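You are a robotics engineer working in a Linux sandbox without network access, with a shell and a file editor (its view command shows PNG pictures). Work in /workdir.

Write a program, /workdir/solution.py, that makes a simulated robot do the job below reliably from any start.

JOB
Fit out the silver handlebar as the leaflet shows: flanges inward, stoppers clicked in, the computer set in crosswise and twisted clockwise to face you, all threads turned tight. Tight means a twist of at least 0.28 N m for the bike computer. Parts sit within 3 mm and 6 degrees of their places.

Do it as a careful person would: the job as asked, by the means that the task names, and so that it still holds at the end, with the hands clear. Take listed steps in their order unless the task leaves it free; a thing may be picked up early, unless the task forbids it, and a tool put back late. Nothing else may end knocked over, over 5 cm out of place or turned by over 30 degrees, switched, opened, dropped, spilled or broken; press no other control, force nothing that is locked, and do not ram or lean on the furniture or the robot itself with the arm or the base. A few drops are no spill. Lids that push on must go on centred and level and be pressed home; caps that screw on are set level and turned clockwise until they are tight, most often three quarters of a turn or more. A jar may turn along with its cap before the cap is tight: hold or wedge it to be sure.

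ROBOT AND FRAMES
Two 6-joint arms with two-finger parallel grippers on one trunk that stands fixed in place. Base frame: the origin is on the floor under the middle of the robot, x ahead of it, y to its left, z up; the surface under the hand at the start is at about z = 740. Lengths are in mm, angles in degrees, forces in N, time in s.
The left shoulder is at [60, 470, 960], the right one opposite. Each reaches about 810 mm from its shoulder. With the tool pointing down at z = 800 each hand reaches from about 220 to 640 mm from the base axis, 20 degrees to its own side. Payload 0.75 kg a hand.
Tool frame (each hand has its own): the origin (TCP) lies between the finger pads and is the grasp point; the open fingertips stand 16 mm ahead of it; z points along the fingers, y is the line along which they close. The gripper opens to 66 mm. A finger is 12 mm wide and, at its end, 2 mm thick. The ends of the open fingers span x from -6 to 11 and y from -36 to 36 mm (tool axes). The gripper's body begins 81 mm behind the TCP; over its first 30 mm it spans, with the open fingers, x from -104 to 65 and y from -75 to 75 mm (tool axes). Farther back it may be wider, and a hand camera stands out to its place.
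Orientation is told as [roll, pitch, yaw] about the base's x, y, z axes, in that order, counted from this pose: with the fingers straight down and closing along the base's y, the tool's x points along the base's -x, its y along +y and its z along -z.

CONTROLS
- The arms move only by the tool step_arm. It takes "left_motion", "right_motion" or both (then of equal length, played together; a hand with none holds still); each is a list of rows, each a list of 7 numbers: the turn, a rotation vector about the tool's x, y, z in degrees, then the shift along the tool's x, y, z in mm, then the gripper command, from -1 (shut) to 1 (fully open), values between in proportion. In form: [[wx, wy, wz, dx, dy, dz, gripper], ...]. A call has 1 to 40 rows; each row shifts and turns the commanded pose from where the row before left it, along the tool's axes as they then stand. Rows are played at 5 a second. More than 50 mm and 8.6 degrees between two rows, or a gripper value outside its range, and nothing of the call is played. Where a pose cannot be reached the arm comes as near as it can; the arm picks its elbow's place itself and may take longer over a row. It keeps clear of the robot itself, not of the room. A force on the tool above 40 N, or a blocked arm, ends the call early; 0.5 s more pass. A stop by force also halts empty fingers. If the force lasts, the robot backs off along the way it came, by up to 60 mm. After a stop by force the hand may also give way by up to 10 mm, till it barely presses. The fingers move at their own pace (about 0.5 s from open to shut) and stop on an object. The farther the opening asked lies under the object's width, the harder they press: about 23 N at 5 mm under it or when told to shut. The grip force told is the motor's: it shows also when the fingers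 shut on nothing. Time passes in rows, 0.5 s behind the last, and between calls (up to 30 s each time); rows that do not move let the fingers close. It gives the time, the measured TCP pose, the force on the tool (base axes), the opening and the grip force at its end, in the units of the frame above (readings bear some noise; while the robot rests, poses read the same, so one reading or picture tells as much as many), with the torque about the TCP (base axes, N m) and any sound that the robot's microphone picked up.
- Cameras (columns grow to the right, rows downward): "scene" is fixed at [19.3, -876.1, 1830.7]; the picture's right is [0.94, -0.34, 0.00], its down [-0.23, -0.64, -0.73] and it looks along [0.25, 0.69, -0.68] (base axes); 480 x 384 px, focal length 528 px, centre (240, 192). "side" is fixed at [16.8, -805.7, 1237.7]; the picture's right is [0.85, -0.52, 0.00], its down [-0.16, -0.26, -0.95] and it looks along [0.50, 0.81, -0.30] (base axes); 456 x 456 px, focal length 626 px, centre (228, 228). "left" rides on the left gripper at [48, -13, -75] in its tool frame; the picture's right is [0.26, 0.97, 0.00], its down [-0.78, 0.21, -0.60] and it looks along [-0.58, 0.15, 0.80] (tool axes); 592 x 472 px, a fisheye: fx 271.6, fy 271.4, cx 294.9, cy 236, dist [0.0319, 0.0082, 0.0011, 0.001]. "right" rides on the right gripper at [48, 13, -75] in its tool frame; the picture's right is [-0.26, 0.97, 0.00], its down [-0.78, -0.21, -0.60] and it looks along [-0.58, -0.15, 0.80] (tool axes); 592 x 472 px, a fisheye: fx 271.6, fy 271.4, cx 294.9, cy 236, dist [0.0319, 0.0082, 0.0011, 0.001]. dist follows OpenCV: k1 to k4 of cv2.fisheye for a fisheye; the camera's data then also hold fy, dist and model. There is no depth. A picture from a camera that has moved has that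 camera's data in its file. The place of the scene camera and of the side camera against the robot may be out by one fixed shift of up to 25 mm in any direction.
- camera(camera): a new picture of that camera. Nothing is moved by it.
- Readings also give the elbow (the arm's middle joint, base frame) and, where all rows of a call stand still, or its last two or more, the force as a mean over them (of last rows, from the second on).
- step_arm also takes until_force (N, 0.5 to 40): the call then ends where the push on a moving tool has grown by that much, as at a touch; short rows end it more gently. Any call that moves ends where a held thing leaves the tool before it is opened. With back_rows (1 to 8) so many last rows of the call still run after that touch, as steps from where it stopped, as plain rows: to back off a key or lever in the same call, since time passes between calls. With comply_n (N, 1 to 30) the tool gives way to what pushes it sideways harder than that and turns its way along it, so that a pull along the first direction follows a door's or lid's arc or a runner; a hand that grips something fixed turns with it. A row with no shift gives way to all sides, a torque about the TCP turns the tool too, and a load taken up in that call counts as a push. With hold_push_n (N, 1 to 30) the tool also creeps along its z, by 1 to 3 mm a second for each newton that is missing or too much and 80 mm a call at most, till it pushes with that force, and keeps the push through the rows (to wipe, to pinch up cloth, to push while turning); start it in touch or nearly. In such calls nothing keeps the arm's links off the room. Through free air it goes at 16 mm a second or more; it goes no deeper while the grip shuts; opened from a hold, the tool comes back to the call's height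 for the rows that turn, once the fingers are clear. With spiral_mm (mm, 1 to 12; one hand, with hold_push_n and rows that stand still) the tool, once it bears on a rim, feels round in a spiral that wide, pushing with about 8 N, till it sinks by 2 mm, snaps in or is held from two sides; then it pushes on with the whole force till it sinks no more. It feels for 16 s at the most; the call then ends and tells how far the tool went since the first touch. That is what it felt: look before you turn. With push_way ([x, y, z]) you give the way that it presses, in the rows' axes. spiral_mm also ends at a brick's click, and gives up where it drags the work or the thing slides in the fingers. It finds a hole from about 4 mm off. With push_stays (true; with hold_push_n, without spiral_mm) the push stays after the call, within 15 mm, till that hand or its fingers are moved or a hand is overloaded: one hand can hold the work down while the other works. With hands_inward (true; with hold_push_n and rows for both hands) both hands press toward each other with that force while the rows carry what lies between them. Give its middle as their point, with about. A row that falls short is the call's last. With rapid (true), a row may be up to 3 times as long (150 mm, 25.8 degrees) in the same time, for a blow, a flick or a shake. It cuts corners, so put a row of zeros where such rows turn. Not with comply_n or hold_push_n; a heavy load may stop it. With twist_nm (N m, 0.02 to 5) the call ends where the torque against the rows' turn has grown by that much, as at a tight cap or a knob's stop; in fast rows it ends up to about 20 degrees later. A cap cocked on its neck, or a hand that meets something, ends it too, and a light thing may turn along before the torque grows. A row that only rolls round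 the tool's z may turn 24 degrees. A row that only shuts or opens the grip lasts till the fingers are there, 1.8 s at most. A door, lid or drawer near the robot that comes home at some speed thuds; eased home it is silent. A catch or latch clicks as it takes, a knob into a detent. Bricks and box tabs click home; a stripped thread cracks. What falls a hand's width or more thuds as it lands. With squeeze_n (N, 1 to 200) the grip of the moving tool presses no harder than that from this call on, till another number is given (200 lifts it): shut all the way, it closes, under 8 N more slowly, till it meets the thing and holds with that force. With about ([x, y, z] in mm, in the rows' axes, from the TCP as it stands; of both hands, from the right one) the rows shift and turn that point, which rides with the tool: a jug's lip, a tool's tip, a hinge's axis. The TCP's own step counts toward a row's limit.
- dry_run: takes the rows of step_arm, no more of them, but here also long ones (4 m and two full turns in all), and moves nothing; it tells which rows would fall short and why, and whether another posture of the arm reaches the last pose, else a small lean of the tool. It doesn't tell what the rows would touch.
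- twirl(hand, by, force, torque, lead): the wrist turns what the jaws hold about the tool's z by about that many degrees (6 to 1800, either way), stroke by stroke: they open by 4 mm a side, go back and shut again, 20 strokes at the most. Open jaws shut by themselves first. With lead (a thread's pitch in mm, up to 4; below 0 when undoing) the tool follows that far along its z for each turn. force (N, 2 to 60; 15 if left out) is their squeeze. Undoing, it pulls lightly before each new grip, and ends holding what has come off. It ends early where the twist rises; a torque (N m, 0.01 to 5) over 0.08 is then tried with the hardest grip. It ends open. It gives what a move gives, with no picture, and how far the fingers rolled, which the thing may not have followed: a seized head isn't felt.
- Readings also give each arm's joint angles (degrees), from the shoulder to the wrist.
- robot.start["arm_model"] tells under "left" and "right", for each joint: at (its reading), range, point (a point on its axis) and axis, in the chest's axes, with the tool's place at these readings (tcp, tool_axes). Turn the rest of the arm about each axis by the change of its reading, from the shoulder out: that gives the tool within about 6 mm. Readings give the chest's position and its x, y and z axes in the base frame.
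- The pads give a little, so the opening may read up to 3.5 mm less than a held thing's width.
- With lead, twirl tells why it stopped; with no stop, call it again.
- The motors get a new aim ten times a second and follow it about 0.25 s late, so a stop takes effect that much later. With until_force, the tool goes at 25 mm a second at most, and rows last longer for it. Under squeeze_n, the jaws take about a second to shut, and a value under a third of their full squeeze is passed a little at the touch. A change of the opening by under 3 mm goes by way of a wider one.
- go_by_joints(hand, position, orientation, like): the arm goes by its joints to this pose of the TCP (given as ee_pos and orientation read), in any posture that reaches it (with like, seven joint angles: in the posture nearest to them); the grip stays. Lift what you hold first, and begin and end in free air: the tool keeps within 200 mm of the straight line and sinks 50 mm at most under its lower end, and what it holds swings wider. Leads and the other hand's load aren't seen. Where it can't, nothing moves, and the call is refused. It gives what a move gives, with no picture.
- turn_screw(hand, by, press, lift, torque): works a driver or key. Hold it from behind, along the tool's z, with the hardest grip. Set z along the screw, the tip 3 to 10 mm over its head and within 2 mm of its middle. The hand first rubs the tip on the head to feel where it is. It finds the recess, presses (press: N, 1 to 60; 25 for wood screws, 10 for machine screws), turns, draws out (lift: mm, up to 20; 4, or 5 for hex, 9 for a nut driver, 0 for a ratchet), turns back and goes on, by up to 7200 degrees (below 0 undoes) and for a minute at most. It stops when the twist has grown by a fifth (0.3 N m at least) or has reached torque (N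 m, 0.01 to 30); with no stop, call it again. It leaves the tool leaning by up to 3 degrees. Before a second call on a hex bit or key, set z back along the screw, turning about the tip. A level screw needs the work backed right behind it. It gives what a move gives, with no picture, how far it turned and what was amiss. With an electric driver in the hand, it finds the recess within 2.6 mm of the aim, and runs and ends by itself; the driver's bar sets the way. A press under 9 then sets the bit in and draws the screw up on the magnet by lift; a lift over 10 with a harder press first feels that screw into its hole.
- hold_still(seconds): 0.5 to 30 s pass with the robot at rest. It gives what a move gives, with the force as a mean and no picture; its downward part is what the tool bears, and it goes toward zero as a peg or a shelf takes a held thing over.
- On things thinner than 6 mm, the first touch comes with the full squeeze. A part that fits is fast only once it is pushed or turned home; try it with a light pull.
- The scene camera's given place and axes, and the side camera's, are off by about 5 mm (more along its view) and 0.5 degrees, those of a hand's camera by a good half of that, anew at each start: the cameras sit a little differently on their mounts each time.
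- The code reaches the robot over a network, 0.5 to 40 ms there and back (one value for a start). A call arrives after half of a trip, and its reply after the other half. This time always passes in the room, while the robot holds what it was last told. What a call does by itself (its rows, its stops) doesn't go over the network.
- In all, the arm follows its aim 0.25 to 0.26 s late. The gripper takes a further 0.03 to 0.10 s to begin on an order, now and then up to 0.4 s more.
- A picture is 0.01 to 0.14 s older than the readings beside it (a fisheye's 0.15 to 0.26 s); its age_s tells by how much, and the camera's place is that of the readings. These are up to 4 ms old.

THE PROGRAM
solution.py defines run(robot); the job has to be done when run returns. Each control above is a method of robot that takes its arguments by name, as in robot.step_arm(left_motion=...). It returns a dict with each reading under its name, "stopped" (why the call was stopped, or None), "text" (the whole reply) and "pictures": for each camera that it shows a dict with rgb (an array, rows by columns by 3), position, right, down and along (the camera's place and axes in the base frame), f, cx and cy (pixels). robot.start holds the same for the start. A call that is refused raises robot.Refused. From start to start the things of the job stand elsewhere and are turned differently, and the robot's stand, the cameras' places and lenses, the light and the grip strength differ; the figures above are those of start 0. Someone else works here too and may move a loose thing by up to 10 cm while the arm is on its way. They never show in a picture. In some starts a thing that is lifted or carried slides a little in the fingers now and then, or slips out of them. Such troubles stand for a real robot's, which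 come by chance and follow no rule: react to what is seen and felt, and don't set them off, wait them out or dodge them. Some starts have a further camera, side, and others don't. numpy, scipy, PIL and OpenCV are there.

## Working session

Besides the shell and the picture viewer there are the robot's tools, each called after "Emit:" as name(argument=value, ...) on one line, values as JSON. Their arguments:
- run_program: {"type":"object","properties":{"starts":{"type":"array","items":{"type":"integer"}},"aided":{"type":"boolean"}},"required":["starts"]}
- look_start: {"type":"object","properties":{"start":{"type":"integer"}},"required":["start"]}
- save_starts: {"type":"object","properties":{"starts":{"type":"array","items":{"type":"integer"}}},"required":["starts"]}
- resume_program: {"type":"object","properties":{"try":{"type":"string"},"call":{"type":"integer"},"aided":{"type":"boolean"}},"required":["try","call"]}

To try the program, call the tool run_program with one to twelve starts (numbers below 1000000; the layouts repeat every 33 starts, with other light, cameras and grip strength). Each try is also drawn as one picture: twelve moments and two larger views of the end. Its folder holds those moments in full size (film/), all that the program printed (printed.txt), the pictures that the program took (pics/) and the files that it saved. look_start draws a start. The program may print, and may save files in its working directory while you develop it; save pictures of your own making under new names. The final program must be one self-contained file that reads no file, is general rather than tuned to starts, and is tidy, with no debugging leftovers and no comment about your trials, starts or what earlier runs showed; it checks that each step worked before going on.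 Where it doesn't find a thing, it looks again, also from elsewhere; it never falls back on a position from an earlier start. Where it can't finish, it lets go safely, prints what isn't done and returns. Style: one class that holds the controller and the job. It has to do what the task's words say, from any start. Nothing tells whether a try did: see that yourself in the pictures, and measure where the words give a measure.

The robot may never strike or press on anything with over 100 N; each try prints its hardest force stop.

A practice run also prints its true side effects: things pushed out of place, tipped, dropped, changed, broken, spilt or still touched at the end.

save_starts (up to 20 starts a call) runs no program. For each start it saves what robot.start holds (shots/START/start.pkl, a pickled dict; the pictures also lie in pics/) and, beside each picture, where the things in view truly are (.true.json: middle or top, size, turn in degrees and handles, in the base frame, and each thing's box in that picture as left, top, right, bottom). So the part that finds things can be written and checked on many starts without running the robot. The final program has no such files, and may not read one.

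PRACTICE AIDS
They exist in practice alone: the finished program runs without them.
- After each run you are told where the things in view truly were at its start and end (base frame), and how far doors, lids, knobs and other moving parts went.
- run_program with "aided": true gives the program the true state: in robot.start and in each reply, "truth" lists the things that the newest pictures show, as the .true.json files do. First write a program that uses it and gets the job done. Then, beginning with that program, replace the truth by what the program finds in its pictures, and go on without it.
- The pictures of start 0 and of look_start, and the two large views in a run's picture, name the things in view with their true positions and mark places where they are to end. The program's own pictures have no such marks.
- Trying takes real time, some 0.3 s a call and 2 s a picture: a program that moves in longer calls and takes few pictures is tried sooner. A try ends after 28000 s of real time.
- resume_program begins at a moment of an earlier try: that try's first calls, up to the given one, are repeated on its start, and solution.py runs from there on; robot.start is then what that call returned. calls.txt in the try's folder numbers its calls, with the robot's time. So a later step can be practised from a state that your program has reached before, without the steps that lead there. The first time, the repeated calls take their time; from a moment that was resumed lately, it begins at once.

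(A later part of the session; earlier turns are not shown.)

Emit:
run_program(starts=[330014,330015,330016,330017,330018,330020])

```text
start 330014: the program ran to its end; ended at 649 s after 473 calls; force stops 0; side effects: none; picture: runs/069_start330014/film.png
truly, at the start (base frame, mm): lock collar middle [478.0, 454.0, 772.0], turned 177.0 degrees; lock collar middle [471.0, 266.0, 772.0], turned -2.0 degrees; flanged grip middle [475.0, 359.0, 772.0], turned -7.0 degrees; lock collar middle [311.0, -17.0, 772.0], turned -164.0 degrees; lock collar middle [368.0, -196.0, 772.0], turned 18.0 degrees; flanged grip middle [340.0, -107.0, 772.0], turned 13.0 degrees; bar end stopper middle [335.0, 211.0, 753.0], turned 103.0 degrees; bar end stopper middle [347.0, -294.0, 753.0], turned -82.0 degrees; bike computer middle [487.0, -149.0, 750.0], turned 19.0 degrees; right grip rest middle [351.0, -142.0, 756.0], turned -72.0 degrees; left grip rest middle [474.0, 322.0, 756.0], turned -92.0 degrees
truly, at the end (base frame, mm): lock collar middle [527.0, 266.0, 865.0], turned 6.0 degrees; lock collar middle [514.0, 388.0, 865.0], turned 6.0 degrees; flanged grip middle [521.0, 327.0, 865.0], turned 6.0 degrees; lock collar middle [527.0, -196.0, 865.0], turned -6.0 degrees; lock collar middle [514.0, -318.0, 865.0], turned -15.0 degrees; flanged grip middle [521.0, -257.0, 865.0], turned -6.0 degrees; bar end stopper middle [514.0, 389.0, 865.0], turned 6.0 degrees; bar end stopper middle [514.0, -319.0, 865.0], turned 174.0 degrees; bike computer middle [618.0, 35.0, 887.0], turned -88.0 degrees; finned pad middle [450.0, -511.0, 771.0], turned -90.0 degrees; finned pad middle [450.0, -563.0, 771.0], turned -90.0 degrees; pad board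 middle [450.0, -535.0, 752.0], turned -90.0 degrees; cassette lockring middle [348.0, 722.0, 765.0], turned -90.0 degrees; left grip rest middle [474.0, 322.0, 756.0], turned -92.0 degrees; eleven tooth sprocket middle [348.0, 807.0, 766.0], turned -90.0 degrees
Fitted the right inner collar.
Fitted the right grip.
Fitted the right outer collar.
Fitted the right stopper.
Fitted the left inner collar.
Fitted the left grip.
Fitted the left outer collar.
Fitted the left stopper.
Fitted the computer.

start 330015: the program ran to its end; ended at 599 s after 431 calls; force stops 0; side effects: none; picture: runs/069_start330015/film.png
truly, at the start (base frame, mm): lock collar middle [339.0, 396.0, 772.0], turned -169.0 degrees; lock collar middle [378.0, 212.0, 772.0], turned 12.0 degrees; flanged grip middle [359.0, 304.0, 772.0], turned 7.0 degrees; lock collar middle [346.0, -120.0, 772.0], turned 176.0 degrees; lock collar middle [337.0, -308.0, 772.0], turned -3.0 degrees; flanged grip middle [341.0, -215.0, 772.0], turned -7.0 degrees; bar end stopper middle [288.0, -70.0, 753.0], turned -90.0 degrees; bar end stopper middle [410.0, -220.0, 753.0], turned -26.0 degrees; bike computer middle [358.0, 0.0, 750.0], turned 4.0 degrees; left grip rest middle [367.0, 267.0, 756.0], turned -78.0 degrees; right grip rest middle [340.0, -252.0, 756.0], turned -93.0 degrees
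truly, at the end (base frame, mm): lock collar middle [477.0, 216.0, 865.0], turned 6.0 degrees; lock collar middle [464.0, 338.0, 865.0], turned -174.0 degrees; flanged grip middle [471.0, 277.0, 865.0], turned -174.0 degrees; lock collar middle [477.0, -246.0, 865.0], turned -6.0 degrees; lock collar middle [464.0, -368.0, 865.0], turned -6.0 degrees; flanged grip middle [471.0, -307.0, 865.0], turned 174.0 degrees; bar end stopper middle [464.0, 339.0, 865.0], turned -174.0 degrees; bar end stopper middle [464.0, -369.0, 865.0], turned 174.0 degrees; bike computer middle [568.0, -15.0, 887.0], turned -89.0 degrees; finned pad middle [400.0, -561.0, 771.0], turned -90.0 degrees; finned pad middle [400.0, -613.0, 771.0], turned -90.0 degrees; pad board middle [400.0, -585.0, 752.0], turned -90.0 degrees; left grip rest middle [366.0, 267.0, 756.0], turned -78.0 degrees; right grip rest middle [340.0, -252.0, 756.0], turned -92.0 degrees; spacer board middle [370.0, 800.0, 754.0], turned -90.0 degrees
Fitted the right inner collar.
Fitted the right grip.
Fitted the right outer collar.
Fitted the right stopper.
Fitted the left inner collar.
Fitted the left grip.
Fitted the left outer collar.
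Fitted the left stopper.
Fitted the computer.

start 330016: the program ran to its end; ended at 612 s after 447 calls; force stops 0; side effects: none; picture: runs/069_start330016/film.png
truly, at the start (base frame, mm): lock collar middle [380.0, 305.0, 772.0], turned -178.0 degrees; lock collar middle [390.0, 117.0, 772.0], turned 3.0 degrees; flanged grip middle [385.0, 211.0, 772.0], turned -1.0 degrees; lock collar middle [493.0, -219.0, 772.0], turned 172.0 degrees; lock collar middle [472.0, -406.0, 772.0], turned -7.0 degrees; flanged grip middle [482.0, -313.0, 772.0], turned -11.0 degrees; bar end stopper middle [476.0, 107.0, 753.0], turned -128.0 degrees; bar end stopper middle [331.0, -358.0, 753.0], turned 38.0 degrees; bike computer middle [298.0, 126.0, 750.0], turned 171.0 degrees; left grip rest middle [387.0, 174.0, 756.0], turned -87.0 degrees; right grip rest middle [478.0, -350.0, 756.0], turned -96.0 degrees
truly, at the end (base frame, mm): lock collar middle [527.0, 166.0, 865.0], turned 6.0 degrees; lock collar middle [514.0, 288.0, 865.0], turned 178.0 degrees; flanged grip middle [521.0, 227.0, 865.0], turned 6.0 degrees; lock collar middle [527.0, -296.0, 865.0], turned -6.0 degrees; lock collar middle [514.0, -418.0, 865.0], turned 174.0 degrees; flanged grip middle [521.0, -357.0, 865.0], turned 174.0 degrees; bar end stopper middle [514.0, 289.0, 865.0], turned 6.0 degrees; bar end stopper middle [514.0, -419.0, 865.0], turned 174.0 degrees; bike computer middle [618.0, -65.0, 887.0], turned -90.0 degrees; finned pad middle [450.0, -611.0, 771.0], turned -90.0 degrees; finned pad middle [450.0, -663.0, 771.0], turned -90.0 degrees; pad board middle [450.0, -635.0, 752.0], turned -90.0 degrees; right grip rest middle [477.0, -350.0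, 756.0], turned -97.0 degrees; spacer board middle [420.0, 750.0, 754.0], turned -90.0 degrees; left grip rest middle [389.0, 174.0, 756.0], turned -87.0 degrees
Fitted the right inner collar.
Fitted the right grip.
Fitted the right outer collar.
Fitted the right stopper.
Fitted the left inner collar.
Fitted the left grip.
Fitted the left outer collar.
Fitted the left stopper.
Fitted the computer.

start 330017: the program ran to its end; ended at 607 s after 435 calls; force stops 0; side effects: none; picture: runs/069_start330017/film.png
truly, at the start (base frame, mm): lock collar middle [365.0, 382.0, 772.0], turned 169.0 degrees; lock collar middle [333.0, 197.0, 772.0], turned -10.0 degrees; flanged grip middle [349.0, 289.0, 772.0], turned -14.0 degrees; lock collar middle [428.0, -164.0, 772.0], turned 153.0 degrees; lock collar middle [346.0, -333.0, 772.0], turned -26.0 degrees; flanged grip middle [387.0, -249.0, 772.0], turned -30.0 degrees; bar end stopper middle [253.0, 73.0, 753.0], turned 95.0 degrees; bar end stopper middle [448.0, -88.0, 753.0], turned 100.0 degrees; bike computer middle [295.0, -24.0, 750.0], turned -8.0 degrees; right grip rest middle [371.0, -282.0, 756.0], turned -116.0 degrees; left grip rest middle [342.0, 252.0, 756.0], turned -100.0 degrees; handlebar leaflet middle [624.0, 38.0, 873.0], turned -82.0 degrees
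truly, at the end (base frame, mm): lock collar middle [477.0, 216.0, 865.0], turned 6.0 degrees; lock collar middle [464.0, 338.0, 865.0], turned -174.0 degrees; flanged grip middle [471.0, 277.0, 865.0], turned -174.0 degrees; lock collar middle [477.0, -246.0, 865.0], turned 174.0 degrees; lock collar middle [465.0, -368.0, 865.0], turned -6.0 degrees; flanged grip middle [471.0, -307.0, 865.0], turned 173.0 degrees; bar end stopper middle [464.0, 339.0, 865.0], turned 6.0 degrees; bar end stopper middle [464.0, -369.0, 865.0], turned -6.0 degrees; bike computer middle [568.0, -15.0, 887.0], turned -90.0 degrees; finned pad middle [400.0, -561.0, 771.0], turned -90.0 degrees; finned pad middle [400.0, -613.0, 771.0], turned -90.0 degrees; pad board middle [400.0, -585.0, 752.0], turned -90.0 degrees; cassette lockring middle [298.0, 672.0, 765.0], turned -90.0 degrees; sprocket spacer middle [450.0, 656.0, 767.0], turned -90.0 degrees; right grip rest middle [370.0, -282.0, 756.0], turned -116.0 degrees; eleven tooth sprocket middle [298.0, 757.0, 766.0], turned -90.0 degrees
Fitted the right inner collar.
Fitted the right grip.
Fitted the right outer collar.
Fitted the right stopper.
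Fitted the left inner collar.
Fitted the left grip.
Fitted the left outer collar.
Fitted the left stopper.
Fitted the computer.

start 330018: the program ran to its end; ended at 608 s after 446 calls; force stops 0; side effects: none; picture: runs/069_start330018/film.png
truly, at the start (base frame, mm): lock collar middle [386.0, 298.0, 772.0], turned -179.0 degrees; lock collar middle [393.0, 110.0, 772.0], turned 2.0 degrees; flanged grip middle [389.0, 204.0, 772.0], turned -2.0 degrees; lock collar middle [450.0, -158.0, 772.0], turned 179.0 degrees; lock collar middle [450.0, -346.0, 772.0], turned 0.0 degrees; flanged grip middle [450.0, -253.0, 772.0], turned -4.0 degrees; bar end stopper middle [525.0, 287.0, 753.0], turned 56.0 degrees; bar end stopper middle [513.0, -377.0, 753.0], turned -136.0 degrees; bike computer middle [370.0, -257.0, 750.0], turned 160.0 degrees; left grip rest middle [391.0, 167.0, 756.0], turned -88.0 degrees; right grip rest middle [450.0, -290.0, 756.0], turned -90.0 degrees
truly, at the end (base frame, mm): lock collar middle [577.0, 166.0, 865.0], turned 6.0 degrees; lock collar middle [564.0, 288.0, 865.0], turned 6.0 degrees; flanged grip middle [571.0, 227.0, 865.0], turned 6.0 degrees; lock collar middle [577.0, -296.0, 865.0], turned -6.0 degrees; lock collar middle [565.0, -418.0, 865.0], turned -6.0 degrees; flanged grip middle [571.0, -357.0, 865.0], turned -6.0 degrees; bar end stopper middle [564.0, 289.0, 865.0], turned -174.0 degrees; bar end stopper middle [564.0, -419.0, 865.0], turned 174.0 degrees; bike computer middle [668.0, -65.0, 887.0], turned -90.0 degrees; cassette lockring middle [398.0, 622.0, 765.0], turned -90.0 degrees; finned pad middle [500.0, -611.0, 771.0], turned -90.0 degrees; finned pad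 middle [500.0, -663.0, 771.0], turned -90.0 degrees; pad board middle [500.0, -635.0, 752.0], turned -90.0 degrees; right grip rest middle [450.0, -291.0, 756.0], turned -90.0 degrees; spacer board middle [470.0, 750.0, 754.0], turned -90.0 degrees; left grip rest middle [391.0, 167.0, 756.0], turned -88.0 degrees
Fitted the right inner collar.
Fitted the right grip.
Fitted the right outer collar.
Fitted the right stopper.
Fitted the left inner collar.
Fitted the left grip.
Fitted the left outer collar.
Fitted the left stopper.
Fitted the computer.

start 330020: the program ran to its end; ended at 575 s after 446 calls; force stops 0; side effects: none; picture: runs/069_start330020/film.png
truly, at the start (base frame, mm): lock collar middle [386.0, 225.0, 772.0], turned 168.0 degrees; lock collar middle [350.0, 40.0, 772.0], turned -11.0 degrees; flanged grip middle [368.0, 132.0, 772.0], turned -15.0 degrees; lock collar middle [400.0, -108.0, 772.0], turned 179.0 degrees; lock collar middle [400.0, -296.0, 772.0], turned 0.0 degrees; flanged grip middle [400.0, -203.0, 772.0], turned -4.0 degrees; bar end stopper middle [486.0, 179.0, 753.0], turned 133.0 degrees; bar end stopper middle [472.0, -195.0, 753.0], turned 146.0 degrees; bike computer middle [315.0, -217.0, 750.0], turned -107.0 degrees; left grip rest middle [361.0, 96.0, 756.0], turned -101.0 degrees; right grip rest middle [400.0, -240.0, 756.0], turned -90.0 degrees; handlebar leaflet middle [669.0, 45.0, 873.0], turned -87.0 degrees
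truly, at the end (base frame, mm): lock collar middle [527.0, 216.0, 865.0], turned 6.0 degrees; lock collar middle [514.0, 338.0, 865.0], turned -174.0 degrees; flanged grip middle [521.0, 277.0, 865.0], turned -174.0 degrees; lock collar middle [527.0, -246.0, 865.0], turned -6.0 degrees; lock collar middle [514.0, -368.0, 865.0], turned 174.0 degrees; flanged grip middle [521.0, -307.0, 865.0], turned 174.0 degrees; bar end stopper middle [514.0, 339.0, 865.0], turned -174.0 degrees; bar end stopper middle [514.0, -369.0, 865.0], turned -6.0 degrees; bike computer middle [618.0, -15.0, 887.0], turned -90.0 degrees; finned pad middle [450.0, -561.0, 771.0], turned -90.0 degrees; finned pad middle [450.0, -613.0, 771.0], turned -90.0 degrees; cassette lockring middle [348.0, 672.0, 765.0], turned -90.0 degrees; pad board middle [450.0, -585.0, 752.0], turned -90.0 degrees; eleven tooth sprocket middle [348.0, 757.0, 766.0], turned -90.0 degrees; right grip rest middle [398.0, -240.0, 756.0], turned -90.0 degrees; spacer board middle [420.0, 800.0, 754.0], turned -90.0 degrees
Fitted the right inner collar.
Fitted the right grip.
Fitted the right outer collar.
Fitted the right stopper.
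Fitted the left inner collar.
Fitted the left grip.
Fitted the left outer collar.
Fitted the left stopper.
Fitted the computer.
```

View /workdir/runs/069_start330017/film.png

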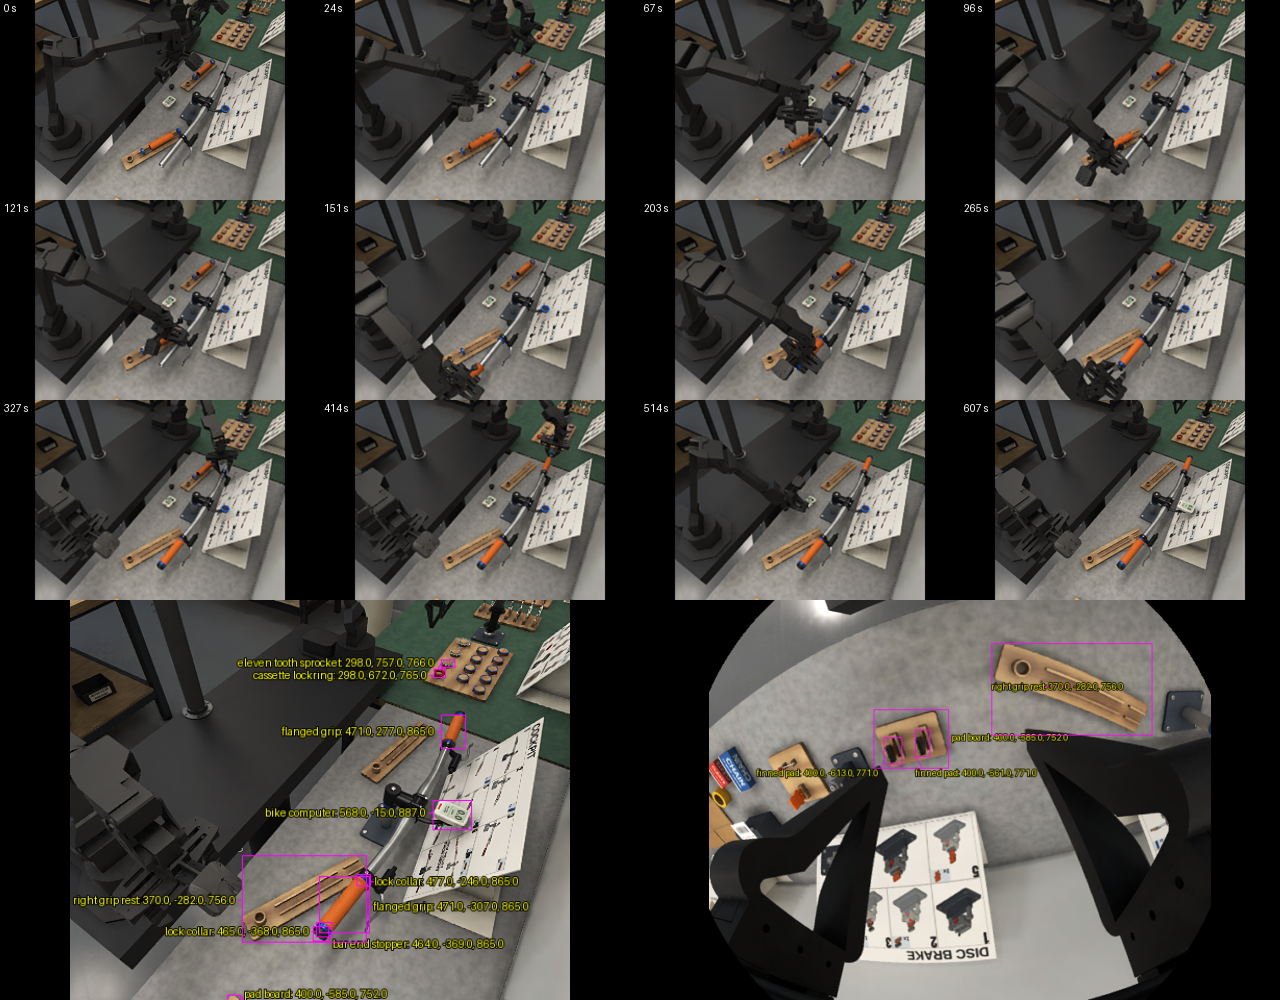

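Emit:
run_program(starts=[330013,330024,330025,330026,330028,330029])

```text
start 330013: the program ran to its end; ended at 706 s after 528 calls; force stops 0; side effects: none; picture: runs/070_start330013/film.png
truly, at the start (base frame, mm): lock collar middle [271.0, 202.0, 772.0], turned -174.0 degrees; lock collar middle [295.0, 15.0, 772.0], turned 7.0 degrees; flanged grip middle [283.0, 108.0, 772.0], turned 3.0 degrees; lock collar middle [345.0, -232.0, 772.0], turned 175.0 degrees; lock collar middle [334.0, -419.0, 772.0], turned -4.0 degrees; flanged grip middle [340.0, -326.0, 772.0], turned -8.0 degrees; bar end stopper middle [428.0, 297.0, 753.0], turned 151.0 degrees; bar end stopper middle [275.0, -159.0, 753.0], turned -27.0 degrees; bike computer middle [446.0, -284.0, 750.0], turned 22.0 degrees; left grip rest middle [288.0, 71.0, 756.0], turned -83.0 degrees; right grip rest middle [337.0, -363.0, 756.0], turned -94.0 degrees; handlebar leaflet middle [667.0, -101.0, 873.0], turned -93.0 degrees
truly, at the end (base frame, mm): lock collar middle [477.0, 116.0, 865.0], turned 6.0 degrees; lock collar middle [464.0, 238.0, 865.0], turned 6.0 degrees; flanged grip middle [471.0, 177.0, 865.0], turned 6.0 degrees; lock collar middle [477.0, -346.0, 865.0], turned -6.0 degrees; lock collar middle [464.0, -469.0, 865.0], turned 174.0 degrees; flanged grip middle [471.0, -408.0, 865.0], turned 174.0 degrees; bar end stopper middle [464.0, 239.0, 865.0], turned -174.0 degrees; bar end stopper middle [464.0, -469.0, 865.0], turned 174.0 degrees; bike computer middle [568.0, -115.0, 887.0], turned -90.0 degrees; cassette lockring middle [298.0, 572.0, 765.0], turned -90.0 degrees; eleven tooth sprocket middle [298.0, 657.0, 766.0],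 turned -90.0 degrees; right grip rest middle [337.0, -363.0, 756.0], turned -94.0 degrees; finned pad middle [400.0, -661.0, 771.0], turned -90.0 degrees; finned pad middle [400.0, -713.0, 771.0], turned -90.0 degrees; spacer board middle [370.0, 700.0, 754.0], turned -90.0 degrees; pad board middle [400.0, -685.0, 752.0], turned -90.0 degrees
Fitted the right inner collar.
Trouble: the grip is not on the bar.
Fitted the right grip.
Fitted the right outer collar.
Fitted the right stopper.
Fitted the left inner collar.
Fitted the left grip.
Fitted the left outer collar.
Fitted the left stopper.
Fitted the computer.

start 330024: the program ran to its end; ended at 649 s after 487 calls; force stops 0; side effects: none; picture: runs/070_start330024/film.png
truly, at the start (base frame, mm): lock collar middle [400.0, 299.0, 772.0], turned -168.0 degrees; lock collar middle [444.0, 116.0, 772.0], turned 14.0 degrees; flanged grip middle [422.0, 207.0, 772.0], turned 9.0 degrees; lock collar middle [320.0, -224.0, 772.0], turned -178.0 degrees; lock collar middle [332.0, -412.0, 772.0], turned 4.0 degrees; flanged grip middle [326.0, -319.0, 772.0], turned -1.0 degrees; bar end stopper middle [281.0, 14.0, 753.0], turned 60.0 degrees; bar end stopper middle [445.0, -217.0, 753.0], turned 95.0 degrees; bike computer middle [322.0, -132.0, 750.0], turned 100.0 degrees; right grip rest middle [328.0, -355.0, 756.0], turned -86.0 degrees; handlebar leaflet middle [630.0, -193.0, 873.0], turned -96.0 degrees; left grip rest middle [430.0, 171.0, 756.0], turned -76.0 degrees
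truly, at the end (base frame, mm): lock collar middle [477.0, 116.0, 865.0], turned 6.0 degrees; lock collar middle [464.0, 238.0, 865.0], turned 6.0 degrees; flanged grip middle [471.0, 177.0, 865.0], turned -174.0 degrees; lock collar middle [477.0, -346.0, 865.0], turned -6.0 degrees; lock collar middle [464.0, -468.0, 865.0], turned -6.0 degrees; flanged grip middle [471.0, -407.0, 865.0], turned 174.0 degrees; bar end stopper middle [464.0, 239.0, 865.0], turned 6.0 degrees; bar end stopper middle [464.0, -469.0, 865.0], turned -6.0 degrees; bike computer middle [568.0, -115.0, 887.0], turned -90.0 degrees; cassette lockring middle [298.0, 572.0, 765.0], turned -90.0 degrees; right grip rest middle [328.0, -356.0, 756.0], turned -87.0 degrees; finned pad middle [400.0, -661.0, 771.0], turned -90.0 degrees; finned pad middle [400.0, -713.0, 771.0], turned -90.0 degrees; pad board middle [400.0, -685.0, 752.0], turned -90.0 degrees; spacer board middle [370.0, 700.0, 754.0], turned -90.0 degrees
Fitted the right inner collar.
Fitted the right grip.
Fitted the right outer collar.
Fitted the right stopper.
Fitted the left inner collar.
Trouble: the grip slipped out of the left hand.
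Fitted the left grip.
Fitted the left outer collar.
Fitted the left stopper.
Fitted the computer.

start 330025: the program ran to its end; ended at 566 s after 413 calls; force stops 0; side effects: none; picture: runs/070_start330025/film.png
truly, at the start (base frame, mm): lock collar middle [368.0, 359.0, 772.0], turned 178.0 degrees; lock collar middle [365.0, 171.0, 772.0], turned -1.0 degrees; flanged grip middle [367.0, 264.0, 772.0], turned -5.0 degrees; lock collar middle [484.0, -172.0, 772.0], turned 177.0 degrees; lock collar middle [480.0, -360.0, 772.0], turned -1.0 degrees; flanged grip middle [482.0, -266.0, 772.0], turned -6.0 degrees; bar end stopper middle [453.0, 376.0, 753.0], turned -175.0 degrees; bar end stopper middle [526.0, -473.0, 753.0], turned -73.0 degrees; bike computer middle [324.0, -115.0, 750.0], turned 53.0 degrees; left grip rest middle [366.0, 227.0, 756.0], turned -91.0 degrees; right grip rest middle [481.0, -303.0, 756.0], turned -91.0 degrees; handlebar leaflet middle [686.0, -59.0, 873.0], turned -98.0 degrees
truly, at the end (base frame, mm): lock collar middle [527.0, 216.0, 865.0], turned 6.0 degrees; lock collar middle [514.0, 338.0, 865.0], turned 4.0 degrees; flanged grip middle [521.0, 277.0, 865.0], turned 6.0 degrees; lock collar middle [527.0, -246.0, 865.0], turned -6.0 degrees; lock collar middle [514.0, -369.0, 865.0], turned 174.0 degrees; flanged grip middle [521.0, -307.0, 865.0], turned 174.0 degrees; bar end stopper middle [514.0, 339.0, 865.0], turned 6.0 degrees; bar end stopper middle [514.0, -369.0, 865.0], turned -6.0 degrees; bike computer middle [618.0, -15.0, 887.0], turned -90.0 degrees; finned pad middle [450.0, -561.0, 771.0], turned -90.0 degrees; finned pad middle [450.0, -613.0, 771.0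], turned -90.0 degrees; cassette lockring middle [348.0, 672.0, 765.0], turned -90.0 degrees; pad board middle [450.0, -585.0, 752.0], turned -90.0 degrees; sprocket spacer middle [500.0, 656.0, 767.0], turned -90.0 degrees; eleven tooth sprocket middle [348.0, 757.0, 766.0], turned -90.0 degrees; right grip rest middle [482.0, -303.0, 756.0], turned -91.0 degrees
Fitted the right inner collar.
Fitted the right grip.
Fitted the right outer collar.
Fitted the right stopper.
Fitted the left inner collar.
Fitted the left grip.
Fitted the left outer collar.
Fitted the left stopper.
Fitted the computer.

start 330026: the program ran to its end; ended at 599 s after 454 calls; force stops 0; side effects: none; picture: runs/070_start330026/film.png
truly, at the start (base frame, mm): lock collar middle [467.0, 419.0, 772.0], turned 178.0 degrees; lock collar middle [464.0, 231.0, 772.0], turned -1.0 degrees; flanged grip middle [465.0, 324.0, 772.0], turned -5.0 degrees; lock collar middle [499.0, -66.0, 772.0], turned 177.0 degrees; lock collar middle [494.0, -254.0, 772.0], turned -1.0 degrees; flanged grip middle [496.0, -161.0, 772.0], turned -6.0 degrees; bar end stopper middle [332.0, 417.0, 753.0], turned -170.0 degrees; bar end stopper middle [332.0, -190.0, 753.0], turned 13.0 degrees; bike computer middle [317.0, 81.0, 750.0], turned -43.0 degrees; right grip rest middle [496.0, -198.0, 756.0], turned -91.0 degrees; left grip rest middle [465.0, 287.0, 756.0], turned -91.0 degrees
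truly, at the end (base frame, mm): lock collar middle [527.0, 266.0, 865.0], turned 6.0 degrees; lock collar middle [514.0, 388.0, 865.0], turned 6.0 degrees; flanged grip middle [521.0, 327.0, 865.0], turned 6.0 degrees; lock collar middle [527.0, -196.0, 865.0], turned 174.0 degrees; lock collar middle [514.0, -318.0, 865.0], turned -6.0 degrees; flanged grip middle [521.0, -257.0, 865.0], turned 174.0 degrees; bar end stopper middle [514.0, 389.0, 865.0], turned 6.0 degrees; bar end stopper middle [514.0, -319.0, 865.0], turned 174.0 degrees; bike computer middle [618.0, 35.0, 887.0], turned -89.0 degrees; finned pad middle [450.0, -511.0, 771.0], turned -90.0 degrees; finned pad middle [450.0, -563.0, 771.0], turned -90.0 degrees; pad board middle [450.0, -535.0, 752.0], turned -90.0 degrees; cassette lockring middle [348.0, 722.0, 765.0], turned -90.0 degrees; left grip rest middle [466.0, 288.0, 756.0], turned -91.0 degrees; sprocket spacer middle [430.0, 742.0, 767.0], turned -90.0 degrees
Fitted the right inner collar.
Fitted the right grip.
Fitted the right outer collar.
Fitted the right stopper.
Fitted the left inner collar.
Fitted the left grip.
Fitted the left outer collar.
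Fitted the left stopper.
Fitted the computer.

start 330028: the program ran to its end; ended at 696 s after 530 calls; force stops 0; side effects: none; picture: runs/070_start330028/film.png
truly, at the start (base frame, mm): lock collar middle [284.0, 338.0, 772.0], turned -173.0 degrees; lock collar middle [310.0, 152.0, 772.0], turned 8.0 degrees; flanged grip middle [297.0, 245.0, 772.0], turned 4.0 degrees; lock collar middle [308.0, -142.0, 772.0], turned -173.0 degrees; lock collar middle [336.0, -328.0, 772.0], turned 8.0 degrees; flanged grip middle [322.0, -235.0, 772.0], turned 4.0 degrees; bar end stopper middle [418.0, 36.0, 761.0], turned -66.0 degrees; bar end stopper middle [423.0, -390.0, 753.0], turned 61.0 degrees; bike computer middle [313.0, -51.0, 750.0], turned -35.0 degrees; left grip rest middle [302.0, 208.0, 756.0], turned -82.0 degrees; right grip rest middle [327.0, -272.0, 756.0], turned -81.0 degrees; handlebar leaflet middle [654.0, 18.0, 873.0], turned -102.0 degrees
truly, at the end (base frame, mm): lock collar middle [477.0, 216.0, 865.0], turned 6.0 degrees; lock collar middle [464.0, 338.0, 865.0], turned 5.0 degrees; flanged grip middle [471.0, 277.0, 865.0], turned 6.0 degrees; lock collar middle [477.0, -246.0, 865.0], turned -6.0 degrees; lock collar middle [464.0, -368.0, 865.0], turned -6.0 degrees; flanged grip middle [471.0, -307.0, 865.0], turned -6.0 degrees; bar end stopper middle [464.0, 339.0, 865.0], turned 6.0 degrees; bar end stopper middle [464.0, -369.0, 865.0], turned 174.0 degrees; bike computer middle [568.0, -15.0, 887.0], turned -90.0 degrees; finned pad middle [400.0, -561.0, 771.0], turned -90.0 degrees; finned pad middle [400.0, -613.0, 771.0], turned -90.0 degrees; pad board middle [400.0, -585.0, 752.0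], turned -90.0 degrees; right grip rest middle [328.0, -272.0, 756.0], turned -82.0 degrees; left grip rest middle [302.0, 208.0, 756.0], turned -81.0 degrees
Fitted the right inner collar.
Fitted the right grip.
Fitted the right outer collar.
Fitted the right stopper.
Fitted the left inner collar.
Fitted the left grip.
Fitted the left outer collar.
Fitted the left stopper.
Trouble: the computer is not where it was.
Fitted the computer.

start 330029: the program ran to its end; ended at 731 s after 616 calls; force stops 0; side effects: hb grip left on the floor; picture: runs/070_start330029/film.png
truly, at the start (base frame, mm): lock collar middle [383.0, 309.0, 772.0], turned 177.0 degrees; lock collar middle [377.0, 121.0, 772.0], turned -2.0 degrees; flanged grip middle [380.0, 214.0, 772.0], turned -6.0 degrees; lock collar middle [494.0, -140.0, 772.0], turned 164.0 degrees; lock collar middle [447.0, -322.0, 772.0], turned -15.0 degrees; flanged grip middle [470.0, -231.0, 772.0], turned -19.0 degrees; bar end stopper middle [465.0, 193.0, 753.0], turned -18.0 degrees; bar end stopper middle [298.0, -108.0, 753.0], turned 153.0 degrees; bike computer middle [294.0, 88.0, 750.0], turned 1.0 degrees; left grip rest middle [379.0, 177.0, 756.0], turned -92.0 degrees; right grip rest middle [461.0, -267.0, 756.0], turned -105.0 degrees
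truly, at the end (base frame, mm): lock collar middle [527.0, 266.0, 865.0], turned 6.0 degrees; lock collar middle [376.0, 121.0, 772.0], turned -2.0 degrees; flanged grip middle [115.0, 515.0, 17.0], turned -69.0 degrees; lock collar middle [527.0, -196.0, 865.0], turned -6.0 degrees; lock collar middle [514.0, -318.0, 865.0], turned -5.0 degrees; flanged grip middle [521.0, -257.0, 865.0], turned 174.0 degrees; bar end stopper middle [465.0, 193.0, 753.0], turned -18.0 degrees; bar end stopper middle [514.0, -319.0, 865.0], turned -6.0 degrees; bike computer middle [618.0, 35.0, 887.0], turned -90.0 degrees; finned pad middle [450.0, -511.0, 771.0], turned -90.0 degrees; finned pad middle [450.0, -563.0, 771.0], turned -90.0 degrees; pad board middle [450.0, -535.0, 752.0], turned -90.0 degrees; cassette lockring middle [348.0, 722.0, 765.0], turned -90.0 degrees; sprocket spacer middle [430.0, 742.0, 767.0], turned -90.0 degrees; sprocket spacer middle [500.0, 706.0, 767.0], turned -90.0 degrees; right grip rest middle [462.0, -267.0, 756.0], turned -105.0 degrees
Fitted the right inner collar.
Fitted the right grip.
Fitted the right outer collar.
Fitted the right stopper.
Fitted the left inner collar.
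Trouble: the grip slipped out of the left hand.
Trouble: the grip slipped out of the left hand.
Trouble: no grip was found.
Trouble: no grip was found.
Trouble: no grip was found.
Fitted the computer.
Not done: the left grip, the left outer collar, the left stopper.
```

```bash
cd /workdir && ls runs/070_start330029 runs/070_start330029/film; ls runs/070_start330029/pics | grep png | tr '\n' ' ' | cut -c1-2500; echo; sed -n 1,3p runs/070_start330029/calls.txt; cat mont.py; cat runs/070_start330029/printed.txt
```

```text
runs/070_start330029:
calls.txt
film
film.png
pics
printed.txt
solution.py

runs/070_start330029/film:
00_0s.png
01_25s.png
02_66s.png
03_109s.png
04_142s.png
05_178s.png
06_226s.png
07_284s.png
08_351s.png
09_485s.png
10_599s.png
11_731s.png
000_left.png 000_right.png 000_scene.png 000_side.png 003_right.png 004_left.png 008_right.png 009_left.png 012_right.png 013_left.png 017_right.png 018_left.png 021_right.png 022_left.png 026_right.png 027_left.png 030_right.png 031_left.png 035_right.png 036_left.png 039_right.png 040_left.png 044_right.png 045_left.png 050_right.png 054_right.png 057_right.png 061_right.png 064_right.png 073_right.png 080_right.png 091_right.png 105_right.png 108_right.png 112_right.png 120_right.png 129_right.png 142_right.png 146_right.png 149_right.png 158_right.png 169_right.png 175_right.png 186_right.png 189_right.png 193_right.png 203_right.png 215_right.png 224_right.png 229_left.png 232_left.png 235_left.png 239_left.png 242_left.png 249_left.png 257_left.png 267_left.png 280_left.png 283_left.png 286_left.png 298_right.png 299_left.png 302_right.png 303_left.png 306_right.png 307_left.png 311_right.png 312_left.png 315_right.png 316_left.png 319_right.png 320_left.png 323_right.png 324_left.png 327_right.png 328_left.png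 331_right.png 332_left.png 336_right.png 337_left.png 341_left.png 344_left.png 355_right.png 356_left.png 359_right.png 360_left.png 363_right.png 364_left.png 368_right.png 369_left.png 372_right.png 373_left.png 376_right.png 377_left.png 380_right.png 381_left.png 384_right.png 385_left.png 388_right.png 389_left.png 392_right.png 393_left.png 398_right.png 399_left.png 402_right.png 403_left.png 406_right.png 407_left.png 412_right.png 413_left.png 416_right.png 417_left.png 420_right.png 421_left.png 424_right.png 425_left.png 428_right.png 429_left.png 432_right.png 433_left.png 436_right.png 437_left.png 440_right.png 441_left.png 445_right.png 446_left.png 449_right.png 450_left.png 454_right.png 455_left.png 458_right.png 459_left.png 462_right.png 463_left.png 468_right.png 469_left.png 472_right.png 473_left.png 476_right.png 477_left.png 480_right.png 481_left.png 484_right.png 485_left.png 488_right.png 489_left.png 492_right.png 493_left.png 497_right.png 498_left.png 501_right.png 502_left.png 505_right.png 506_left.png 510_right.png 511_left.png 514_right.png 515_left.png 518_right.png 519_left.png 524_right.png 525_left.png 528_right.png 529_left.png 532_right.png 533_left.png 536_right.png 537_left.png 540_right.png 541_left.png 544_right.png 545_left.png 548_right.png 549_left.png 552_right.png 553_left.png 556_right.png 557_left.png 561_right.png 562_left.png 566_right.png 567_left.png 570_right.png 571_left.png 574_right.

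1 2.6 s step_arm
2 3.3 s step_arm
3 3.3 s camera
import sys, cv2, numpy as np, glob, os
# mont.py out cols scale [r] files...
out=sys.argv[1]; cols=int(sys.argv[2]); sc=float(sys.argv[3]); fs=sys.argv[4:]
rot=False
if fs[0]=='r': rot=True; fs=fs[1:]
ims=[]
for f in fs:
    crop=None
    if ':' in f: f,c=f.split(':'); crop=list(map(int,c.split(',')))
    im=cv2.imread(f)
    if crop: im=im[crop[1]:crop[3],crop[0]:crop[2]]
    if rot: im=im[::-1,::-1].copy()
    im=cv2.resize(im,None,fx=sc,fy=sc,interpolation=cv2.INTER_CUBIC if sc>1 else cv2.INTER_AREA)
    cv2.putText(im,os.path.basename(f)[:-4],(4,14),0,0.5,(0,255,255),1)
    ims.append(im)
H=max(i.shape[0] for i in ims); W=max(i.shape[1] for i in ims)
rows=(len(ims)+cols-1)//cols
M=np.zeros((rows*H,cols*W,3),np.uint8)
for k,i in enumerate(ims): M[k//cols*H:k//cols*H+i.shape[0],k%cols*W:k%cols*W+i.shape[1]]=i
cv2.imwrite('view/'+out+'.png',M)
Fitted the right inner collar.
Fitted the right grip.
Fitted the right outer collar.
Fitted the right stopper.
Fitted the left inner collar.
Trouble: the grip slipped out of the left hand.
Trouble: the grip slipped out of the left hand.
Trouble: no grip was found.
Trouble: no grip was found.
Trouble: no grip was found.
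Fitted the computer.
Not done: the left grip, the left outer collar, the left stopper.
```

View /workdir/runs/070_start330029/film.png

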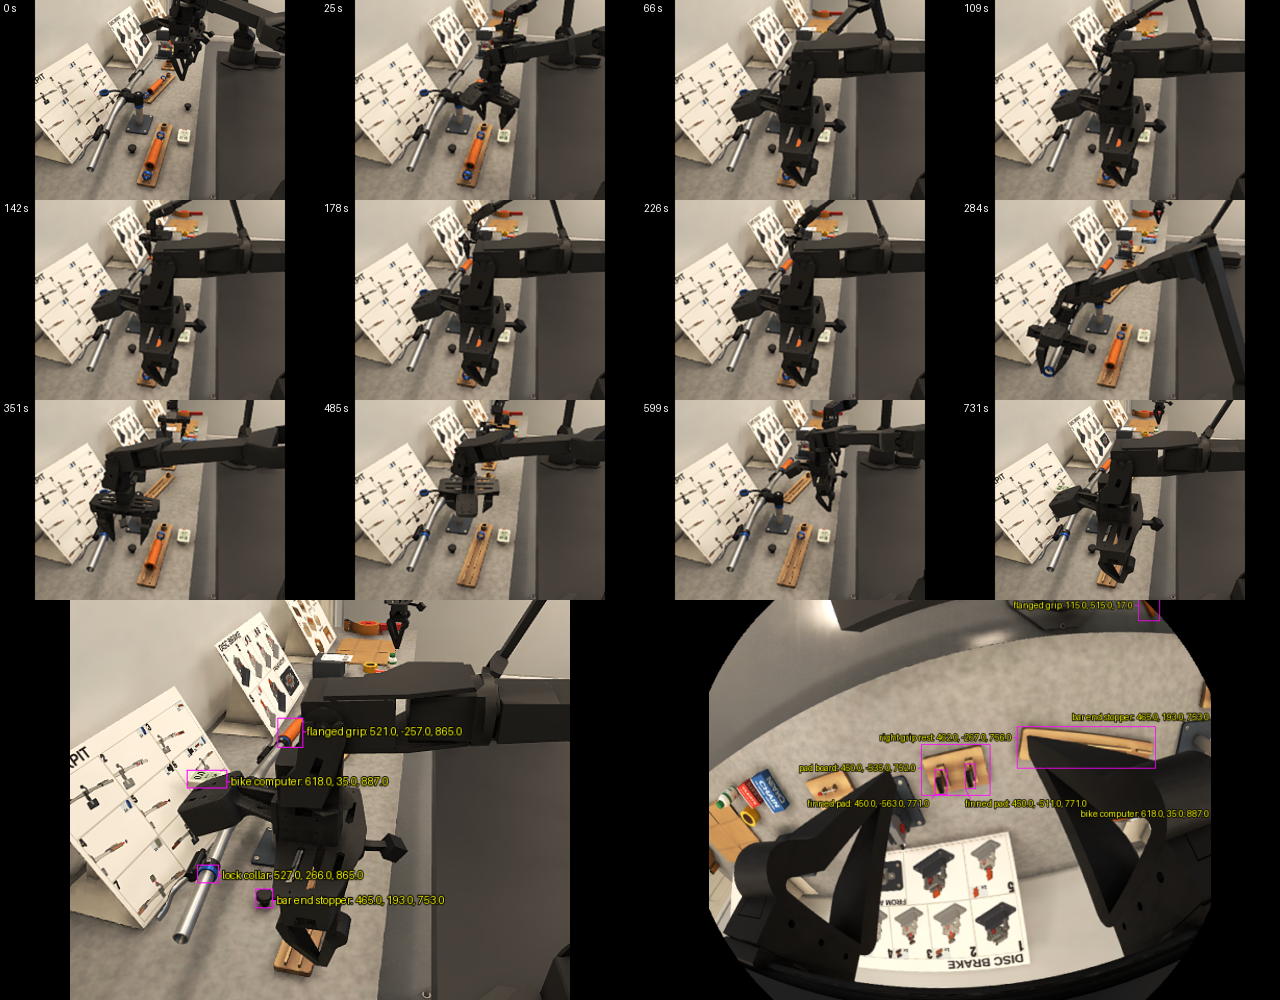

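```bash
cd /workdir && R=runs/070_start330029; sed -n '280,298p;338,356p' $R/calls.txt | tr '\n' ';'; echo; python3 mont.py a 2 1 r $R/pics/283_left.png $R/pics/286_left.png $R/pics/341_left.png $R/pics/344_left.png; R=runs/070_start330024; ls $R/pics | grep left.png | tr '\n' ' ' | cut -c130-700
```

```text
280 354.2 s step_arm;281 354.2 s camera;282 354.2 s camera;283 357.8 s step_arm;284 358.5 s step_arm;285 358.5 s camera;286 358.5 s camera;287 361.4 s step_arm;288 362.2 s step_arm;289 362.2 s camera;290 362.2 s camera;291 364.9 s step_arm;292 365.6 s step_arm;293 365.6 s camera;294 365.6 s camera;295 367.7 s step_arm;296 368.5 s step_arm;297 368.5 s camera;298 368.5 s camera;338 419.5 s step_arm;339 419.5 s camera;340 419.5 s camera;341 422.8 s step_arm;342 423.5 s step_arm;343 423.5 s camera;344 423.5 s camera;345 426.1 s step_arm;346 426.8 s step_arm;347 426.8 s camera;348 426.8 s camera;349 428.8 s step_arm;350 429.5 s step_arm;351 429.5 s camera;352 429.5 s camera;353 433.1 s step_arm;354 433.8 s step_arm;355 433.8 s camera;356 433.9 s camera;
 045_left.png 231_left.png 235_left.png 238_left.png 241_left.png 244_left.png 256_left.png 262_left.png 272_left.png 285_left.png 288_left.png 291_left.png 303_left.png 307_left.png 311_left.png 315_left.png 320_left.png 324_left.png 328_left.png 332_left.png 336_left.png 340_left.png 345_left.png 348_left.png 356_left.png 361_left.png 374_left.png 377_left.png 380_left.png 391_left.png 401_left.png 406_left.png 417_left.png 421_left.png 424_left.png 435_left.png 449_left.png 457_left.png 
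```

View /workdir/view/a.png

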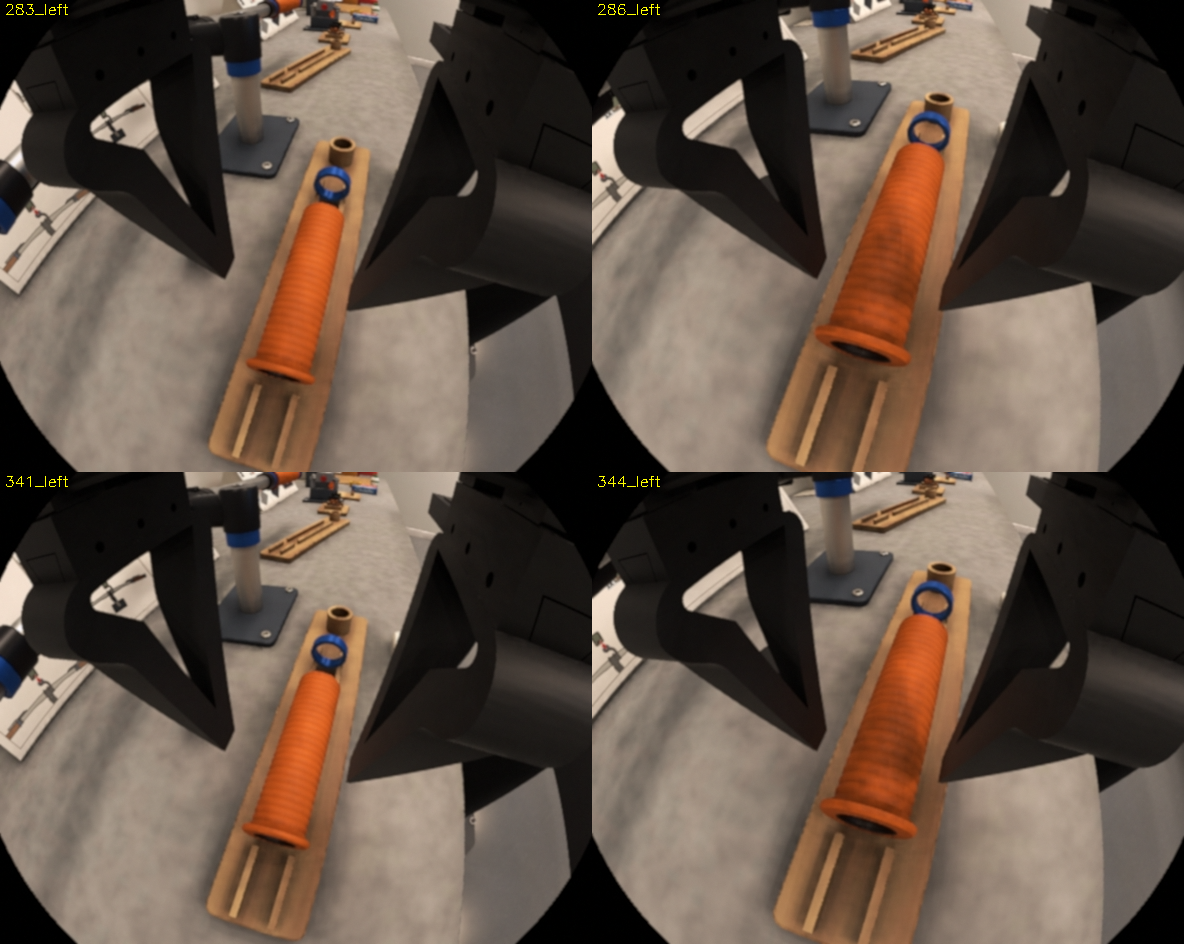

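```bash
cd /workdir && R=runs/070_start330029; cat $R/pics/286_left.json | head -c 600; echo; cat $R/pics/344_left.json | head -c 600; echo; sed -n '255,279p' $R/calls.txt | tr '\n' ';' | sed 's/step_arm//g'; echo; sed -n '310,338p' $R/calls.txt | tr '\n' ';'| sed 's/step_arm//g'; echo; ls $R/pics | sed -n '150,175p' | tr '\n' ' '; cat src/e18.py
```

```text
{"position": [365.8, 294.3, 877.2], "right": [0.9716, 0.2366, -0.0046], "down": [0.1909, -0.772, 0.6064], "along": [0.1399, -0.59, -0.7952], "f": 271.6, "cx": 294.9, "cy": 236.0, "fy": 271.4, "dist": [0.0319, 0.0082, 0.0011, 0.001], "model": "fisheye", "age_s": 0.225}
{"position": [368.5, 296.3, 877.7], "right": [0.9723, 0.2338, -0.0034], "down": [0.1889, -0.7768, 0.6007], "along": [0.1378, -0.5847, -0.7995], "f": 271.6, "cx": 294.9, "cy": 236.0, "fy": 271.4, "dist": [0.0319, 0.0082, 0.0011, 0.001], "model": "fisheye", "age_s": 0.219}
255 329.4 s ;256 330.1 s ;257 330.9 s ;258 332.2 s ;259 333.1 s ;260 335.2 s ;261 336.6 s ;262 340.1 s ;263 342.5 s ;264 343.2 s ;265 343.2 s camera;266 343.2 s camera;267 344.9 s ;268 345.7 s ;269 345.7 s camera;270 345.7 s camera;271 348.2 s ;272 349.0 s ;273 349.0 s camera;274 349.0 s camera;275 351.2 s ;276 351.9 s ;277 351.9 s camera;278 351.9 s camera;279 353.5 s ;
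310 391.4 s ;311 392.1 s ;312 393.4 s ;313 394.4 s ;314 397.1 s ;315 398.4 s ;316 401.7 s ;317 403.4 s ;318 404.2 s ;319 404.2 s camera;320 404.2 s camera;321 405.9 s ;322 406.7 s ;323 406.7 s camera;324 406.7 s camera;325 409.3 s ;326 410.1 s ;327 410.1 s camera;328 410.1 s camera;329 412.6 s ;330 413.3 s ;331 413.3 s camera;332 413.3 s camera;333 414.9 s ;334 415.6 s ;335 415.6 s camera;336 415.6 s camera;337 418.8 s ;338 419.5 s ;
327_right.png 328_left.json 328_left.png 331_right.json 331_right.png 332_left.json 332_left.png 336_right.json 336_right.png 337_left.json 337_left.png 341_left.json 341_left.png 344_left.json 344_left.png 355_right.json 355_right.png 356_left.json 356_left.png 359_right.json 359_right.png 360_left.json 360_left.png 363_right.json 363_right.png 364_left.json import builtins, traceback, sys
def print(*a,**k):
    with open('dbg.txt','a') as f: builtins.print(*a,file=f,**k)
    if a and str(a[0]).startswith('!'): builtins.print(*a[:3])
FAR=[((450,380,990),0,30),((470,500,980),10,30),((430,540,1000),45,15)]
def run(robot):
    j=Dev(robot); rng=np.random.default_rng(int(abs(robot.start['left_ee_pos'][0])*1000)); j.drops=[]
    plain=robot.step_arm; state={}
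    def step_arm(**k):
        j.robot.n+=1
        if 'row' in state:
            for r in k[state['hand']+'_motion']:
                if state['row']<=0: r[6]=state['grip']
                state['row']-=1
        return plain(**k)
    j.robot.step_arm=step_arm
    try:
        j.get_bearings(); slow=rng.random()<.5
        for hand in HANDS:
            for name,solid,seat in SEATS:
                slow=not slow if name!='grip' else slow
                try:
                    j.make_way(hand); part=j.choose(hand,solid,seat)
                    grasps=j.grasps(solid,lambda in_hand: j.mounting(hand,solid,in_hand,seat)[0])
                    j.pick(part,j.stage(part,{hand:grasps}))
                    cost,T,_=j.mounting(hand,solid,part['in_hand'],seat)
                    path=j.route(hand,j.joints(hand,j.offered(hand,T@part['in_hand'],10,np.array([0,2.5,-22.]))))
                    path=np.vstack([j.true_q(hand),path])
                    if slow:
                        at=np.linspace(0,len(path)-1,int(2.3*len(path))); path=np.stack([np.interp(at,np.arange(len(path)),a) for a in path.T],-1)
                    k=int(rng.uniform(.15,.85)*len(path)); path=path[:k+4]; P=j.pose(hand,path)@part['in_hand']
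                    k=min(k,len(P)-2); v=(P[k+1,:3,3]-P[k,:3,3])*5
                    state.update(row=k,hand=hand,grip=2*(solid['across']+8)/OPEN-1)
                    j.follow({hand:path[1:]}); state.clear(); j.held[hand]=None; j.parts=[p for p in j.parts if p is not part]; j.opening[hand]=OPEN
                    j.park(hand); j.robot.hold_still(seconds=4); r=j.robot.camera(camera='scene')
                    j.drops.append((hand,name,slow,P[k],v,r['truth'])); print('drop',hand,name,slow,P[k,:3,3],v)
                except j.troubles as e:
                    state.clear(); print('!',name,str(e)[:60]); j.free_hands()
        j.first=len(j.views); j.survey(SHIFTS[0])
        for pose in FAR:
            j.move_both(*pose); j.play({h:[j.aim[h]] for h in HANDS}); [j.look(h,True) for h in HANDS]
        j.move_both(*PARKED); j.last=j.robot.camera(camera='scene')['truth']
    except Exception as e: print('! CRASH',repr(e)[:150],traceback.extract_tb(e.__traceback__)[-1].name)
    finally: j.dump()
```

```bash
cd /workdir && R=runs/070_start330013; ls $R/pics | grep right.png | sed 's/_right.png//' | tr '\n' ' '; echo; sed -n '300,312p' runs/070_start330029/calls.txt | tr '\n' ';'| sed 's/step_arm//g'
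```

```text
000 003 008 012 017 021 026 030 035 039 044 050 054 057 061 064 074 082 094 109 113 116 127 132 137 147 156 159 162 167 171 175 180 184 188 193 197 201 206 212 215 224 228 242 246 249 258 262 267 279 283 286 297 306 316 507 510 513 516 527 531 538 543 559 575 
300 372.9 s ;301 372.9 s camera;302 372.9 s camera;303 376.6 s ;304 386.7 s ;305 387.4 s ;306 387.4 s camera;307 389.0 s ;308 389.8 s ;309 389.8 s camera;310 391.4 s ;311 392.1 s ;312 393.4 s ;
```

```bash
cd /workdir && R=runs/070_start330013/pics; python3 mont.py a 3 0.8 r $(for n in 116 127 132 137 147 156 159 162 212; do echo $R/${n}_right.png; done)
```

```text
(no output)
```

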